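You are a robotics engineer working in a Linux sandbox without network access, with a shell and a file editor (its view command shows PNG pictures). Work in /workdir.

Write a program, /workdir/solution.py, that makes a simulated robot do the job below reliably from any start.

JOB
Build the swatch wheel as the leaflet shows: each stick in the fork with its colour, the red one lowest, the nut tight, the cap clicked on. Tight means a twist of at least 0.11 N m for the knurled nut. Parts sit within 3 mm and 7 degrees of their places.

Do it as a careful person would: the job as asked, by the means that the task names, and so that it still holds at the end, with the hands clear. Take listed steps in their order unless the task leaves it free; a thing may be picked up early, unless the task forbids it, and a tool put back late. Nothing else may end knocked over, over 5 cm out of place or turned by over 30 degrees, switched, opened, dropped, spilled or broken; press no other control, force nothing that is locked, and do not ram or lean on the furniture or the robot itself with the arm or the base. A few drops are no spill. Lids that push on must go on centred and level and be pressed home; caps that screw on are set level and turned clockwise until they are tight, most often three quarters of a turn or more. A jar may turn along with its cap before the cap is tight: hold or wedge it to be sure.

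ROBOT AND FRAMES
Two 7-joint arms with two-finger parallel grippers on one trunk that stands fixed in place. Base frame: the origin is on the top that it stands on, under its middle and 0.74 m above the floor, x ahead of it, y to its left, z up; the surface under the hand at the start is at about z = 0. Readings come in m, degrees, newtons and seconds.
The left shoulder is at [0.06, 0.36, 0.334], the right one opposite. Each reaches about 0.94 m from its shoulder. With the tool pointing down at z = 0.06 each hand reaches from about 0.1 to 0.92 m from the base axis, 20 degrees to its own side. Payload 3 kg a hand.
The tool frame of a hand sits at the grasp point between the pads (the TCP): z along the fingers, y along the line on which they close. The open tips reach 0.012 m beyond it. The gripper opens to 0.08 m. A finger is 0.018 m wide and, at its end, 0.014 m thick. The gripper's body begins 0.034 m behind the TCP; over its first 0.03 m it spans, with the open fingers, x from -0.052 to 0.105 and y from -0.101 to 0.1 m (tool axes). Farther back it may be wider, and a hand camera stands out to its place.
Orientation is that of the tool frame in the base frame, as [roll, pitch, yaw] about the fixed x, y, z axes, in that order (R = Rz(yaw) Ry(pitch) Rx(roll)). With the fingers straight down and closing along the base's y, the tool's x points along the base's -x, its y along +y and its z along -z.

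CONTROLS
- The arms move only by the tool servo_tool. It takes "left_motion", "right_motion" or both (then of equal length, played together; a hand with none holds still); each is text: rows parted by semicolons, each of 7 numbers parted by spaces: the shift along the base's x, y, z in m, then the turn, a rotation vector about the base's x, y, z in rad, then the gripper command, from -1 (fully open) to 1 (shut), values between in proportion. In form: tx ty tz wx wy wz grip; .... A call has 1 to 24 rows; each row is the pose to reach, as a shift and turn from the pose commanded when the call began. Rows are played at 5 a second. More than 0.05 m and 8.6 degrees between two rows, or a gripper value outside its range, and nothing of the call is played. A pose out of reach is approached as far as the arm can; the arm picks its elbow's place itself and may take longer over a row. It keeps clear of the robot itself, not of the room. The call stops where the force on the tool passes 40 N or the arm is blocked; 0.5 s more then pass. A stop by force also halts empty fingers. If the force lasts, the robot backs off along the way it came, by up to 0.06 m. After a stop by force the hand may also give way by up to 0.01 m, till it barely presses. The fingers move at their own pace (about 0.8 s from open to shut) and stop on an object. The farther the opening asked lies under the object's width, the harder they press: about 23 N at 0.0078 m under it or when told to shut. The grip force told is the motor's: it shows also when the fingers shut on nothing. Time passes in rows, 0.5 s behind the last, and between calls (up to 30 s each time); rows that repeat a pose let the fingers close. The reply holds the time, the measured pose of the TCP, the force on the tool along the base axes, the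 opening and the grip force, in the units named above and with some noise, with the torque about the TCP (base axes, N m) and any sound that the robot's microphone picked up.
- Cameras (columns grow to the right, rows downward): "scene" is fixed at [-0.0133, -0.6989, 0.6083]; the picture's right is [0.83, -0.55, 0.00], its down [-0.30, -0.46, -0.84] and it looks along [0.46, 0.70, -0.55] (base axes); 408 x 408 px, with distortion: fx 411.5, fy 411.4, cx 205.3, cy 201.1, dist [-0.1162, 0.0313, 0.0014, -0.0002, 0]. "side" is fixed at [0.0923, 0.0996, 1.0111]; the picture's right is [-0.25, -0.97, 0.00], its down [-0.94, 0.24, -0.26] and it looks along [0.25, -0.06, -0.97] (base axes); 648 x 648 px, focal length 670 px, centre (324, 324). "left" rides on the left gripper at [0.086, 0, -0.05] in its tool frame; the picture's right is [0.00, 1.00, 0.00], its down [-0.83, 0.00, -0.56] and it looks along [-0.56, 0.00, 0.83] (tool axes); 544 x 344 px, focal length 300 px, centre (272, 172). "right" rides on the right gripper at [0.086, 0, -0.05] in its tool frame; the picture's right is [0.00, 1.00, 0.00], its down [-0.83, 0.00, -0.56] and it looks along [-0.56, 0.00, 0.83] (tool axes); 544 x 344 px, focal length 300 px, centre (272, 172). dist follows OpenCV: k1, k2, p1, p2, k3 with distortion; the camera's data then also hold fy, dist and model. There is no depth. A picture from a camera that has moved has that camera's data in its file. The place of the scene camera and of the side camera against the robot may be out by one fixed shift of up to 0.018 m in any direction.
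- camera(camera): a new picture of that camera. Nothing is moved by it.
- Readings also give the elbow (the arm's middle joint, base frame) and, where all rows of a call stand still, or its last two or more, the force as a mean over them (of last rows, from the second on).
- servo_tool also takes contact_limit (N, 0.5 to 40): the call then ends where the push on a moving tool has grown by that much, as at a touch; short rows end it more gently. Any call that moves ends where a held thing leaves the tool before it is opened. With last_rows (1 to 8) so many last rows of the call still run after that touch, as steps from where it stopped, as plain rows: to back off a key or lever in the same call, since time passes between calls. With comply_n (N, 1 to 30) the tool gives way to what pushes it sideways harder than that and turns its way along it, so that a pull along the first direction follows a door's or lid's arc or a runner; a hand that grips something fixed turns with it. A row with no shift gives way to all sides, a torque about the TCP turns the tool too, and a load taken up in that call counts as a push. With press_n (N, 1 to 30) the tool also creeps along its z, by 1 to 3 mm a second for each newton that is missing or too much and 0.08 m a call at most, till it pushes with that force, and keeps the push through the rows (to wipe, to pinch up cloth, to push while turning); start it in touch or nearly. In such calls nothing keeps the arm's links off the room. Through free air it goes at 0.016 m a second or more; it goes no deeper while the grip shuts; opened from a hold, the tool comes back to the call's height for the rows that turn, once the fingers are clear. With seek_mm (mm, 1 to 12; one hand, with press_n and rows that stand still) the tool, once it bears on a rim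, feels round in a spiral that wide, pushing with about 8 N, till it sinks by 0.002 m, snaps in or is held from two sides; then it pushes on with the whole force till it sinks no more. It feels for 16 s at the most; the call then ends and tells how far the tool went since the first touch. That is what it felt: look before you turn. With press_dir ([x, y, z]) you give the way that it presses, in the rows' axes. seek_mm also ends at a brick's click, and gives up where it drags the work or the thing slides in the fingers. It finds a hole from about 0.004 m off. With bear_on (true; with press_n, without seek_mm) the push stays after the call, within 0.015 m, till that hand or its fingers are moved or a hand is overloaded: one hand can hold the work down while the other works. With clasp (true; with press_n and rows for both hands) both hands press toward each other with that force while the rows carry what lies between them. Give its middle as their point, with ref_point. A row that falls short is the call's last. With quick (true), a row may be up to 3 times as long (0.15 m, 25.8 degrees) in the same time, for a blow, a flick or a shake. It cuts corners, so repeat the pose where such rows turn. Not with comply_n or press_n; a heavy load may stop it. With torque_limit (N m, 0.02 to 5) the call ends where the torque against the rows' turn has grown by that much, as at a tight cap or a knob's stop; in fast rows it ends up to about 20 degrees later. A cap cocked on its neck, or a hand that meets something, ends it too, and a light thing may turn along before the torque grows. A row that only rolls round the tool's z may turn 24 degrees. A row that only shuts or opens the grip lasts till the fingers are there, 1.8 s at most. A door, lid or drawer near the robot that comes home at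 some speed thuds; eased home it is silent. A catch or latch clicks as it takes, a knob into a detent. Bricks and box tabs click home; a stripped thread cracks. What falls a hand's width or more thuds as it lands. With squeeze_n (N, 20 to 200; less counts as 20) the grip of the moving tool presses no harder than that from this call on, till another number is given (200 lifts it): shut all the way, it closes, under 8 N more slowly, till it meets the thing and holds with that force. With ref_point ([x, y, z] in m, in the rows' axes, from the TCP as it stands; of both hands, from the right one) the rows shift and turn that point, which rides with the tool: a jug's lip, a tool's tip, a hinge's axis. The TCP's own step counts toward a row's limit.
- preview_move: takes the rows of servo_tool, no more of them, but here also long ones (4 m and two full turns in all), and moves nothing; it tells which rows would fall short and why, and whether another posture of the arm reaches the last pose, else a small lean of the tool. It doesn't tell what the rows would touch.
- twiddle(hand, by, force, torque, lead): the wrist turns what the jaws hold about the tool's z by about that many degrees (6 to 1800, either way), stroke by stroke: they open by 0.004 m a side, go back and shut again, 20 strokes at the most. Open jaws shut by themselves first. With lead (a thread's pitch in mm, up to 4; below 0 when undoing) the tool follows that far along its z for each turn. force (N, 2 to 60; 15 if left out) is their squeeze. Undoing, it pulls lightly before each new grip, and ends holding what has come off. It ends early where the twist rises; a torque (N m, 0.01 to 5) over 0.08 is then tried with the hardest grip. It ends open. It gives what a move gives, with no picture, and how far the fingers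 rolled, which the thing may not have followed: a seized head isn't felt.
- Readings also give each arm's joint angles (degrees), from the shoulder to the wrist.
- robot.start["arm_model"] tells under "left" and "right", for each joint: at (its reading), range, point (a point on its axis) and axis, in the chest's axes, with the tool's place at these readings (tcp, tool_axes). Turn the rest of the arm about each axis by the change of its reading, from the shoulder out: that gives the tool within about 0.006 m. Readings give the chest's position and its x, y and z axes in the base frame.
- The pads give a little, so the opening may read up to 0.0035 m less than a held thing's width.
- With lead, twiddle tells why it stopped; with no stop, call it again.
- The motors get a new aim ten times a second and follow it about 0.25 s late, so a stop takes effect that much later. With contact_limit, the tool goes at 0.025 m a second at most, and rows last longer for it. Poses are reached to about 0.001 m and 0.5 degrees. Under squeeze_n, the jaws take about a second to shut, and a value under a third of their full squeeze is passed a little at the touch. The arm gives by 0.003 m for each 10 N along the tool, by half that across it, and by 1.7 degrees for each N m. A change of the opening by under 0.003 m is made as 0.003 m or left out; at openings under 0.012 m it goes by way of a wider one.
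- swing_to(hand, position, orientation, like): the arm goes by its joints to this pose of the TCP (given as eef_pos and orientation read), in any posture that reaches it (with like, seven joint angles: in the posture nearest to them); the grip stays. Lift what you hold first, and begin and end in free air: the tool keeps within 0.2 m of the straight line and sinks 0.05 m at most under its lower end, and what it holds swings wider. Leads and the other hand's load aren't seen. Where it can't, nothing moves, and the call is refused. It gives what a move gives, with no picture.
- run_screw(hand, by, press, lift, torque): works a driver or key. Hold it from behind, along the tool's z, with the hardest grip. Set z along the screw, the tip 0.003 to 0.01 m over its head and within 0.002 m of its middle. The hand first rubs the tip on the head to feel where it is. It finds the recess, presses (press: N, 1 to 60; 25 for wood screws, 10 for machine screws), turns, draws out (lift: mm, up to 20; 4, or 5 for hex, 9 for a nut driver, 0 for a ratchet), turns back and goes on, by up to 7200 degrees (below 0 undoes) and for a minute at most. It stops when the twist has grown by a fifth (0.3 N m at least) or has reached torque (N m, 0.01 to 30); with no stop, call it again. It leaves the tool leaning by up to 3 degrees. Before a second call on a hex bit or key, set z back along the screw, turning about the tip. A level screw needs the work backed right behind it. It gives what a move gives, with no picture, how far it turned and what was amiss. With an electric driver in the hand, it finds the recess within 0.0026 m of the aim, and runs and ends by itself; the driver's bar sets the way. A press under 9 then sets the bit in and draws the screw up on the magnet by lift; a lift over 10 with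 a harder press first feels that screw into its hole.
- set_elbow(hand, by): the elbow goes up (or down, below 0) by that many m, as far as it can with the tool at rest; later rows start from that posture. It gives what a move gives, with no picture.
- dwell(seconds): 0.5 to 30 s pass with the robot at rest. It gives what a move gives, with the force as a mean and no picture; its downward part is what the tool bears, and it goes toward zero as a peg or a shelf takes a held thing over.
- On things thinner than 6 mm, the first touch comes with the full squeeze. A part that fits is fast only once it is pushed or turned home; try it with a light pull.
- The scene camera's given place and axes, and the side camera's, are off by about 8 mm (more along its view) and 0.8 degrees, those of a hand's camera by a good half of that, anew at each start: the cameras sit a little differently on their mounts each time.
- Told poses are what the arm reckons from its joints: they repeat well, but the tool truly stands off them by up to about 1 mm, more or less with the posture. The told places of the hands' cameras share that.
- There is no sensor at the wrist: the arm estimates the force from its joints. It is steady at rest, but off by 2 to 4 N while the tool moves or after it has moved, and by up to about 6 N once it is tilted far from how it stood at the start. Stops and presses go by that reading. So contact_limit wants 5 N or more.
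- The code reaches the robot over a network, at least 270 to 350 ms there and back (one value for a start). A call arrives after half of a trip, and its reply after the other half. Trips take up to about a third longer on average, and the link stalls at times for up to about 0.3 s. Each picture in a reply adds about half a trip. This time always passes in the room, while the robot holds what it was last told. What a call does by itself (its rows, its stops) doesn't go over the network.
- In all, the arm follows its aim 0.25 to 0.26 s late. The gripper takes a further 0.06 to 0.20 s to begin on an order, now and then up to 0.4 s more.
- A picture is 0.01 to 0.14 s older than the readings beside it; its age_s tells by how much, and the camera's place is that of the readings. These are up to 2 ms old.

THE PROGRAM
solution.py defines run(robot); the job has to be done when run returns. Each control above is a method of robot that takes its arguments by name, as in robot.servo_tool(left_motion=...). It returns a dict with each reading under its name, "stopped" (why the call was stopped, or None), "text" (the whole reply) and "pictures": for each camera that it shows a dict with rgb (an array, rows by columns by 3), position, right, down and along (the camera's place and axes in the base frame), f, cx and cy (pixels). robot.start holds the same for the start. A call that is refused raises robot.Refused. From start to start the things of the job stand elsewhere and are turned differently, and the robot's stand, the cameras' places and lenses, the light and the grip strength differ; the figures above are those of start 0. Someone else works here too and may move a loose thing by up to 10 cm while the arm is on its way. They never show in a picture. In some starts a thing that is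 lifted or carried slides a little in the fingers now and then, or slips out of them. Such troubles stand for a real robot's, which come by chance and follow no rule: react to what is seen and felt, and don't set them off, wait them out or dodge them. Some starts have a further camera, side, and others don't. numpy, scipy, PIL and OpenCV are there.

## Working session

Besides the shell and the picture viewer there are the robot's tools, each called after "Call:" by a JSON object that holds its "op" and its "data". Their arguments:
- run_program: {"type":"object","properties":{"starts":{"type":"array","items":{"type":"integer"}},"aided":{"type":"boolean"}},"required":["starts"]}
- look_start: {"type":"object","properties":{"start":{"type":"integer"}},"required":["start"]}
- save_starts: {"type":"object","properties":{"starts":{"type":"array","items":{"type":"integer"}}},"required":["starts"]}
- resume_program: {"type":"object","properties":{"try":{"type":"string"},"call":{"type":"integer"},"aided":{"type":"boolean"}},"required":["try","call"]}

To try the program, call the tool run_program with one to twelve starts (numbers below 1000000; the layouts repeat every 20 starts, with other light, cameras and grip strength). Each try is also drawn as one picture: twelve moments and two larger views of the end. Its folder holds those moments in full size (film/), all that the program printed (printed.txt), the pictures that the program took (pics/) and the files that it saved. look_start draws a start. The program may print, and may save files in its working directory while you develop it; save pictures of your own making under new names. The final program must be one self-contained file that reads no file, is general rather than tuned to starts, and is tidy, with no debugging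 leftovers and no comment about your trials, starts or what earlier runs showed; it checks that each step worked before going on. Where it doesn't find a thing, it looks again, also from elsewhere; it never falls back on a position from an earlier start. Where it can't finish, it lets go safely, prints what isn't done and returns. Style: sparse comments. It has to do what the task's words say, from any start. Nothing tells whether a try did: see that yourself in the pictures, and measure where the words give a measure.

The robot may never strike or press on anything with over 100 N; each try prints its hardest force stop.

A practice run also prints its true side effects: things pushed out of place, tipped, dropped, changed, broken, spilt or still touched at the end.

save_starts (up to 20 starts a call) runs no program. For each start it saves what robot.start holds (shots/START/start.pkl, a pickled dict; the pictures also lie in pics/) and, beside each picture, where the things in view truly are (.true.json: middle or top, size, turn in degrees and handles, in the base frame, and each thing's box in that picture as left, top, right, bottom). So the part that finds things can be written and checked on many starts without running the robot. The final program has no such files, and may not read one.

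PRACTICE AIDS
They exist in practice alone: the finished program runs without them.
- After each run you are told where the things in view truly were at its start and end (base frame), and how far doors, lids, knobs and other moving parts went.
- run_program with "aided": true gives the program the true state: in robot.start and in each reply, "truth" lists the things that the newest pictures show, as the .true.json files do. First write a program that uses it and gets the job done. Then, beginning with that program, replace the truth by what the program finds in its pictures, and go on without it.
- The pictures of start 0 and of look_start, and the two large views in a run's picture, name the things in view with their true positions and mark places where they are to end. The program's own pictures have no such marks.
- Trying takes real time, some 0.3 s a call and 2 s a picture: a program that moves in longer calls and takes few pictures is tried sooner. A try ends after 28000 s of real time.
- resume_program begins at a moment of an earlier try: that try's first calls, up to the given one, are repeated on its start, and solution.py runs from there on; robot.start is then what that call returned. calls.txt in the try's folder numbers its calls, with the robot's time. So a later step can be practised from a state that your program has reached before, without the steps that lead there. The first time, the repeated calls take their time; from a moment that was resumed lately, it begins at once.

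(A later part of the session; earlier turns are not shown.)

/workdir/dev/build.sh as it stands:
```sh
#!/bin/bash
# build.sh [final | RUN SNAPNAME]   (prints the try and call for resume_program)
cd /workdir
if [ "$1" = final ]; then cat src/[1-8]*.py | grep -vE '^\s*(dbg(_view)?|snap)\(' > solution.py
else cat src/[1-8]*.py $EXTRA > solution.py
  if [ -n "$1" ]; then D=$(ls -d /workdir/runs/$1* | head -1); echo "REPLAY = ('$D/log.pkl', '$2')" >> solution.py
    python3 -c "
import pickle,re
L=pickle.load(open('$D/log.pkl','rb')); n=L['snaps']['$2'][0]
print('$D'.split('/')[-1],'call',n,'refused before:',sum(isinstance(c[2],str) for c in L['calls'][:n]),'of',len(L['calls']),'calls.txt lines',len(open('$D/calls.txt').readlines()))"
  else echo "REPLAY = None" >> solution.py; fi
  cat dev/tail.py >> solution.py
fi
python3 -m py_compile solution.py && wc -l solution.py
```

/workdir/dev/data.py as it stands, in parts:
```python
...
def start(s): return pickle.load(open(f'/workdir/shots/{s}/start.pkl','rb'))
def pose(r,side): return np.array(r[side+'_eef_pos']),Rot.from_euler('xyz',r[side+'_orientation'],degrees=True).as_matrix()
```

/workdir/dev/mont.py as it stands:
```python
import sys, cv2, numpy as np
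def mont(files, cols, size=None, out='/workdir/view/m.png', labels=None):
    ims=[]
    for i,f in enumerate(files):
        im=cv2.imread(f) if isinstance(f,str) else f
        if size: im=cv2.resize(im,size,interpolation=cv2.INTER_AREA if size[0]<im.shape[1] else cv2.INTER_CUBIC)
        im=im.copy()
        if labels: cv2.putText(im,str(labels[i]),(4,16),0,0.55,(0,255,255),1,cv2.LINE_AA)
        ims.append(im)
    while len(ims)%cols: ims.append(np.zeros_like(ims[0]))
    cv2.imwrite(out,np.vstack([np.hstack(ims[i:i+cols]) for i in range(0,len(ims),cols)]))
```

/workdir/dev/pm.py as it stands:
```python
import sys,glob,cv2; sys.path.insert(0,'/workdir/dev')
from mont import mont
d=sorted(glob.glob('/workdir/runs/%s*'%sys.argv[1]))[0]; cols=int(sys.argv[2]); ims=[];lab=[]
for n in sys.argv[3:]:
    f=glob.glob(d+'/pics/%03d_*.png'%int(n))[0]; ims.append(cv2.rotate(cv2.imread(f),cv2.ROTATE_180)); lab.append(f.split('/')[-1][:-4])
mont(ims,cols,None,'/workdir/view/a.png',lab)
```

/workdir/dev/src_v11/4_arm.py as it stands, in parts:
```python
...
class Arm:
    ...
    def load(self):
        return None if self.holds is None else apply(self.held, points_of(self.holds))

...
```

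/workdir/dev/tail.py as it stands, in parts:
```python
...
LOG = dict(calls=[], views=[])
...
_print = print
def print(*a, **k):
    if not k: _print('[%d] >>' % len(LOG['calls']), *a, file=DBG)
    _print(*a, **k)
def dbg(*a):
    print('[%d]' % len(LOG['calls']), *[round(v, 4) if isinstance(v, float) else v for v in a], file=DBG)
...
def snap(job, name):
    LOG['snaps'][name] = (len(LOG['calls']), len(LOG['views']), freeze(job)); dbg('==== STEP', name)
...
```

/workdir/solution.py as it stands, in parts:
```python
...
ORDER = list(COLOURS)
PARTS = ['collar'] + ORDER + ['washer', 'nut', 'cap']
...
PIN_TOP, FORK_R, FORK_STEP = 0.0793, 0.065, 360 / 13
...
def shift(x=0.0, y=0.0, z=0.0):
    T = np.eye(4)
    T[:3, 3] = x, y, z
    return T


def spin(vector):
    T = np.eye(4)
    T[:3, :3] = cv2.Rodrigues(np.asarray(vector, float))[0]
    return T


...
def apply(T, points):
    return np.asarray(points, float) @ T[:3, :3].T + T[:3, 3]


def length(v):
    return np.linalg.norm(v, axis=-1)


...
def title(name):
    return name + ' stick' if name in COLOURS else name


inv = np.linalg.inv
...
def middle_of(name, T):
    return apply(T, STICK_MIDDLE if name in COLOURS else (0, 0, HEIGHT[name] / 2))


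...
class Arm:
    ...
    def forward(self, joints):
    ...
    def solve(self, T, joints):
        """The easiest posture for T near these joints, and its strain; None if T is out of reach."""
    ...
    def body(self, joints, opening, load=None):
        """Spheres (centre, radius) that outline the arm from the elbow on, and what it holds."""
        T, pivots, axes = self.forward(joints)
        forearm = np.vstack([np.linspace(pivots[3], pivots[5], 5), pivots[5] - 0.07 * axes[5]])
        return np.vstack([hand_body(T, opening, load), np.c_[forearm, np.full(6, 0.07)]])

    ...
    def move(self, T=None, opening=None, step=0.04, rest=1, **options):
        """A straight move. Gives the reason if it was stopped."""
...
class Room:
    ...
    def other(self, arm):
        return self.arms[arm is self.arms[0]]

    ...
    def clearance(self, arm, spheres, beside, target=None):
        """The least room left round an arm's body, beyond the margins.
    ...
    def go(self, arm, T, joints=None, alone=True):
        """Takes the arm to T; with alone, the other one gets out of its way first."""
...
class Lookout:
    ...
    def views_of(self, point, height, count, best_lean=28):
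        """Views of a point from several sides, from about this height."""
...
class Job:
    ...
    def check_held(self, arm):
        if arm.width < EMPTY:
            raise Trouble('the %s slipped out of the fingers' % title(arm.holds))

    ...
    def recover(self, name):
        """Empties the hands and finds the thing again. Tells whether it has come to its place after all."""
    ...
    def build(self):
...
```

View /workdir/view/a.png

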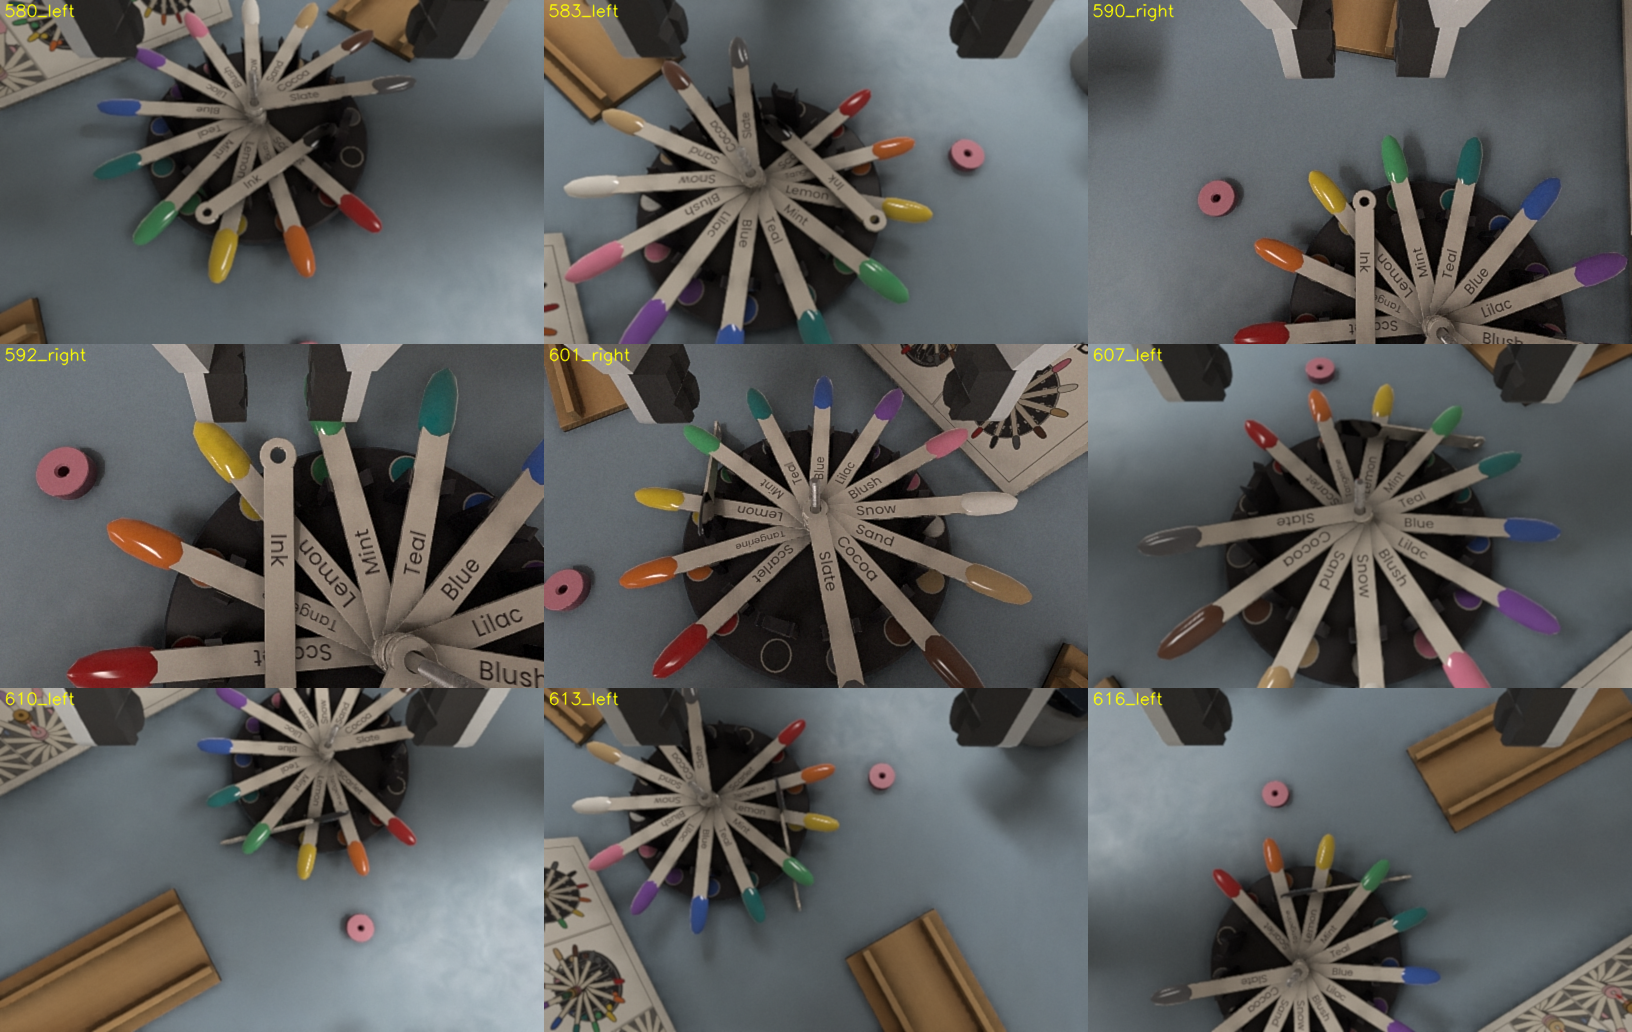

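```bash
cd /workdir
for d in runs/054_* runs/055_* runs/061_* runs/052_*; do if grep -qE "left the tool|slipped" $d/printed.txt; then echo "== $d"; cut -c1-110 $d/printed.txt; fi; done; cat runs/061_start247/pics/607_left.json | head -c 600
```

```text
== runs/054_start213
Setback: the cap slipped out of the fingers
The swatch wheel is built.
== runs/054_start215
Setback: the blue stick slipped out of the fingers
Setback: the right arm was stopped on its way: stopped (right hand): the held thing left the tool; the command
Setback: the left hand did not get through: stopped in row 10 (left hand): the force on the tool changed by as
Setback: the left hand did not get through: stopped in row 9 (left hand): the force on the tool changed by as 
Setback: the left hand did not get through: stopped in row 9 (left hand): the force on the tool changed by as 
The swatch wheel is built.
== runs/055_start222
Setback: the left arm was stopped on its way: stopped (left hand): the held thing left the tool; the commanded
The swatch wheel is built.
== runs/055_start223
Setback: the nut slipped out of the fingers
The swatch wheel is built.
== runs/055_start226
Setback: the right arm was stopped on its way: stopped (right hand): the held thing left the tool; the command
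Setback: the right arm was stopped on its way: stopped (right hand): the held thing left the tool; the command
The swatch wheel is built.
== runs/055_start227
Setback: the yellow stick slipped out of the fingers
The swatch wheel is built.
== runs/061_start241
Setback: the left arm was stopped on its way: stopped (left hand): the held thing left the tool; the commanded
The swatch wheel is built.
== runs/061_start243
Setback: the nut is not where it was
Setback: the right arm was stopped on its way: stopped (right hand): the held thing left the tool; the command
Setback: the cap is not where it was
Setback: the fingers missed the cap
Setback: the cap cannot be reached
Setback: the right hand did not get through: stopped in row 5 (right hand): the force on the tool changed by a
Setback: the left hand did not get through: stopped in row 5 (left hand): the force on the tool changed by as 
Setback: the right hand did not get through: stopped in row 6 (right hand): the force on the tool changed by a
Not done: fit the cap, click the cap on.
== runs/061_start244
Setback: the nut slipped out of the fingers
Setback: the cap is not where it was
The swatch wheel is built.
== runs/061_start247
Setback: the collar is not where it was
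Setback: the left arm was stopped on its way: stopped (left hand): the held thing left the tool; the commanded
Setback: the black stick slipped out of the fingers
Setback: the black stick is nowhere to be seen
Setback: the black stick is nowhere to be seen
Setback: the black stick is nowhere to be seen
Setback: the black stick is nowhere to be seen
Setback: the black stick is nowhere to be seen
Not done: fit the black stick, fit the washer, fit the nut, tighten the nut, fit the cap, click the cap on.
== runs/061_start249
Setback: the right arm was stopped on its way: stopped (right hand): the held thing left the tool; the command
The swatch wheel is built.
{"position": [0.373, -0.2035, 0.2112], "right": [-0.7081, -0.7061, -0.0003], "down": [-0.6436, 0.6453, 0.4116], "along": [-0.2904, 0.2916, -0.9114], "f": 300.0, "cx": 272.0, "cy": 172.0, "age_s": 0.048}
```

```bash
cd /workdir; df -h . | tail -1; du -sh runs; pip list 2>/dev/null | grep -iE "mujoco|bullet|numba|torch|scikit|trimesh|opencv|scipy|numpy"; python3 - <<'E'
import sys; sys.path.insert(0,'dev')
import json,glob
f=sorted(glob.glob('shots/0/**/*side.true.json',recursive=True))
print(f); d=json.load(open(f[0])); print(type(d)); 
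for t in (d if isinstance(d,list) else d.get('things',d))[:30]: print(json.dumps(t)[:260])
E
```

```text
/dev/vda        252G   12G   71G  14% /
8.9G	runs
['shots/0/pics/000_side.true.json']
<class 'dict'>
{"name": "hub collar", "centre": [0.475, 0.249, 0.006], "size": [0.019, 0.019, 0.012], "yaw": -8.0, "tilt": 0, "foot_top_z": [0.0, 0.012], "box": [163, 265, 176, 278]}
{"name": "red display stick", "centre": [0.335, 0.25, 0.018], "size": [0.126, 0.015, 0.005], "yaw": 20.0, "tilt": 0, "foot_top_z": [0.016, 0.021], "box": [162, 320, 211, 389]}
{"name": "orange display stick", "centre": [0.39, -0.196, 0.018], "size": [0.126, 0.015, 0.005], "yaw": -2.0, "tilt": 0, "foot_top_z": [0.016, 0.021], "box": [445, 213, 472, 288]}
{"name": "yellow display stick", "centre": [0.301, 0.34, 0.018], "size": [0.126, 0.015, 0.005], "yaw": 20.0, "tilt": 0, "foot_top_z": [0.016, 0.021], "box": [108, 356, 156, 426]}
{"name": "green display stick", "centre": [0.357, 0.19, 0.018], "size": [0.126, 0.015, 0.005], "yaw": 20.0, "tilt": 0, "foot_top_z": [0.016, 0.021], "box": [198, 297, 247, 365]}
{"name": "teal display stick", "centre": [0.387, -0.26, 0.018], "size": [0.126, 0.015, 0.005], "yaw": -2.0, "tilt": 0, "foot_top_z": [0.016, 0.021], "box": [484, 206, 512, 280]}
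{"name": "blue display stick", "centre": [0.324, 0.28, 0.018], "size": [0.126, 0.015, 0.005], "yaw": 20.0, "tilt": 0, "foot_top_z": [0.016, 0.021], "box": [144, 332, 193, 401]}
{"name": "purple display stick", "centre": [0.392, -0.164, 0.018], "size": [0.126, 0.015, 0.005], "yaw": -2.0, "tilt": 0, "foot_top_z": [0.016, 0.021], "box": [425, 217, 452, 292]}
{"name": "pink display stick", "centre": [0.385, -0.324, 0.018], "size": [0.126, 0.015, 0.005], "yaw": -2.0, "tilt": 0, "foot_top_z": [0.016, 0.021], "box": [522, 198, 551, 272]}
{"name": "white display stick", "centre": [0.346, 0.22, 0.018], "size": [0.126, 0.015, 0.005], "yaw": 20.0, "tilt": 0, "foot_top_z": [0.016, 0.021], "box": [180, 309, 229, 377]}
{"name": "beige display stick", "centre": [0.389, -0.228, 0.018], "size": [0.126, 0.015, 0.005], "yaw": -2.0, "tilt": 0, "foot_top_z": [0.016, 0.021], "box": [464, 210, 492, 284]}
{"name": "brown display stick", "centre": [0.313, 0.31, 0.018], "size": [0.126, 0.015, 0.005], "yaw": 20.0, "tilt": 0, "foot_top_z": [0.016, 0.021], "box": [126, 344, 174, 414]}
{"name": "grey display stick", "centre": [0.368, 0.16, 0.018], "size": [0.126, 0.015, 0.005], "yaw": 20.0, "tilt": 0, "foot_top_z": [0.016, 0.021], "box": [215, 286, 264, 353]}
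{"name": "black display stick", "centre": [0.386, -0.292, 0.018], "size": [0.126, 0.015, 0.005], "yaw": -2.0, "tilt": 0, "foot_top_z": [0.016, 0.021], "box": [503, 202, 531, 276]}
{"name": "hub washer", "centre": [0.139, 0.234, 0.004], "size": [0.027, 0.027, 0.008], "yaw": 62.0, "tilt": 0, "foot_top_z": [0.0, 0.008], "box": [217, 472, 235, 490]}
{"name": "knurled nut", "centre": [0.35, -0.38, 0.006], "size": [0.026, 0.026, 0.012], "yaw": -147.0, "tilt": 0, "foot_top_z": [0.0, 0.012], "box": [566, 239, 584, 256]}
```

```bash
cd /workdir; python3 -c "
import pickle,numpy as np
W=pickle.load(open('dev/world.pkl','rb')); print(type(W), list(W)[:3] if isinstance(W,dict) else len(W)); w=W[0]; print(type(w), w.keys() if isinstance(w,dict) else w)"
cat > dev/soak.py <<'E'

SOAK = dict(n=0, armed=False, rng=None, first=None, out=[])
FIRSTS = globals().get('FIRSTS', ['collar', 'red', 'yellow', 'teal', 'purple', 'white', 'brown', 'black', 'grey', 'washer', 'nut', 'cap'])
EXTRA_VIEWS = globals().get('EXTRA_VIEWS', True)
class Dropped(Trouble): pass
def told(name):
    for c in LOG['calls'][::-1][:40]:
        if c[0] == 'camera':
            for t in c[2].get('truth') or []:
                if name in t['name'].split(): return t
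def rng_of(job):
    if SOAK['rng'] is None:
        SOAK['rng'] = np.random.default_rng(int(job.robot.start['pictures']['left']['rgb'].astype(int).sum()) + globals().get('SEED', 0))
    return SOAK['rng']
_carry = Job.carry
def carry(self, arm, T, joints=None):
    if SOAK['armed'] and sys._getframe(1).f_code.co_name.startswith('thread'):
        rng, room, name = rng_of(self), self.room, arm.holds
        qs = np.linspace(arm.joints, joints, 40)
        near = [q for q in qs if length(middle_of(name, arm.forward(q)[0] @ arm.held)[:2] - room.base[:2, 3]) < 0.145]
        for _ in range(20):
            q = near[rng.integers(len(near))]
            U = shift(*rng.uniform(-0.015, 0.015, 2), rng.uniform(0, 0.02)) @ arm.forward(q)[0] @ spin(rng.normal(0, 0.1, 3))
            found = arm.solve(U, q)
            if found and room.clearance(arm, arm.body(found[0], arm.opening, arm.load), room.other(arm).home_body) > 0: break
        else: U, found = arm.forward(q)[0], [q]
        room.go(arm, U, found[0]); arm.move(); self.check_held(arm)
        arm.move(opening=arm.width + 0.005); arm.move(opening=0.0)
        SOAK['n'] += 1; SOAK['armed'] = False
        snap(self, 'drop%d %s' % (SOAK['n'], name))
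        raise Dropped(name)
    _carry(self, arm, T, joints)
Job.carry = carry
def extra_views(self, name):
    room = self.room; arm = room.last; keep = arm.pose.copy(), arm.joints.copy(), arm.holds
    arm.holds = None; arm.move(opening=0.02); v0 = len(LOG['views'])
    list(self.lookout.views_of(room.base[:3, 3] + (0, 0, 0.02), 0.25, 4, 10)); t = told(name)
    if t and length(np.array(t['centre'][:2]) - room.base[:2, 3]) < 0.17:
        list(self.lookout.views_of(np.array(t['centre']), 0.16, 3, 10))
    LOG.setdefault('drops', []).append(dict(n=SOAK['n'], name=name, views=(v0, len(LOG['views'])), truth=told(name), base=room.base.copy(), stack=room.stack, leaflet=room.leaflet, racks=room.racks, loose=dict(room.loose)))
    room.go(arm, keep[0], keep[1]); arm.move(opening=0.0, rest=4); arm.holds = keep[2]
def where(self, name):
    t = told(name)
    if not t: return '?'
    x, y, z = apply(inv(self.room.base), t['centre'])
    return 'r%.0f k%.1f z%.0f t%.0f' % (np.hypot(x, y) * 1e3, -np.degrees(np.arctan2(y, x)) / FORK_STEP % 13, z * 1e3, t['tilt'])
def short(t):
    t = str(t)
    for k, v in (('not where', 'moved'), ('missed', 'miss'), ('slipped', 'slip'), ('left the tool', 'left'), ('nowhere', 'unseen'), ('cannot be reached', 'unreach'), ('force on the tool', 'touch'), ('not in its place', 'notin')):
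        if k in t: return v + ('(base)' if 'base' in t else '')
    return t[:50]
_plain = Job.attempt
def attempt(self, step):
    if not step.title.startswith('fit'): return _plain(self, step)
    name, room = step.thing, self.room
    if SOAK['first'] is None:
        W = pickle.load(open('/workdir/dev/world.pkl', 'rb'))
        lay = min(range(20), key=lambda i: length(np.asarray(W[i]['base'])[:2, 3] - room.base[:2, 3]) + length(np.asarray(W[i]['leaf'])[:2, 3] - room.leaflet[:2, 3]))
        SOAK['first'] = FIRSTS[lay % len(FIRSTS)]
    quota = 0 if PARTS.index(name) < PARTS.index(SOAK['first']) else globals().get('QUOTA', {}).get(name, 1 if name in ORDER[:-1] and name != SOAK['first'] else 3)
    if SOAK['n'] >= globals().get('MOST', 7): quota = 0
    pending, line, self.setbacks = SOAK.pop('resume', False), None, 0
    if not pending: snap(self, label(step)); self.last_grasp = None
    def flush(result):
        if line is not None: _print(line[0], ' '.join(line[1:]), result)
    while self.setbacks < globals().get('TRIES', 5):
        try:
            if pending: pending = False; quota = globals().get('AGAIN', 0) + 1; raise Dropped(name)
            SOAK['armed'] = quota > 0
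            if not (self.setbacks and self.recover(name)): step.action()
            flush('OK'); SOAK['armed'] = False
            return True
        except Dropped:
            flush('OK'); quota -= 1; self.setbacks = 1
            if EXTRA_VIEWS:
                try: extra_views(self, name)
                except Trouble: pass
            line = ['D%d %s' % (SOAK['n'], name)]
            if EXTRA_VIEWS: line[0] += ' ' + where(self, name)
        except (Trouble, self.robot.Refused) as t:
            dbg('>> Setback', t); self.setbacks += 1
            if line is None: _print('Setback', short(t))
            else: line.append(short(t))
    flush('FAIL')
    return False
Job.attempt = attempt
if REPLAY and REPLAY[1].startswith('drop'):
    _label = label
    def label(step):
        return REPLAY[1] if step.title.startswith('fit') and step.thing == REPLAY[1].split()[1] else _label(step)
    SOAK.update(resume=True, first='collar', n=int(REPLAY[1].split()[0][4:]))
E
cat > dev/sk.sh <<'E'
#!/bin/bash
# sk.sh "SETTINGS" [RUN LABEL] : soak build
cd /workdir; dev/build.sh "$2" "$3"; echo -e "$1" >> solution.py; cat dev/soak.py >> solution.py; python3 -m py_compile solution.py
E
chmod +x dev/sk.sh
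```

```text
<class 'dict'> [0, 1, 2]
<class 'dict'> dict_keys(['base', 'leaf', 'cap'])
```

```bash
cd /workdir; dev/sk.sh "TRIES=4; MOST=6"
```

```text
2081 solution.py
```

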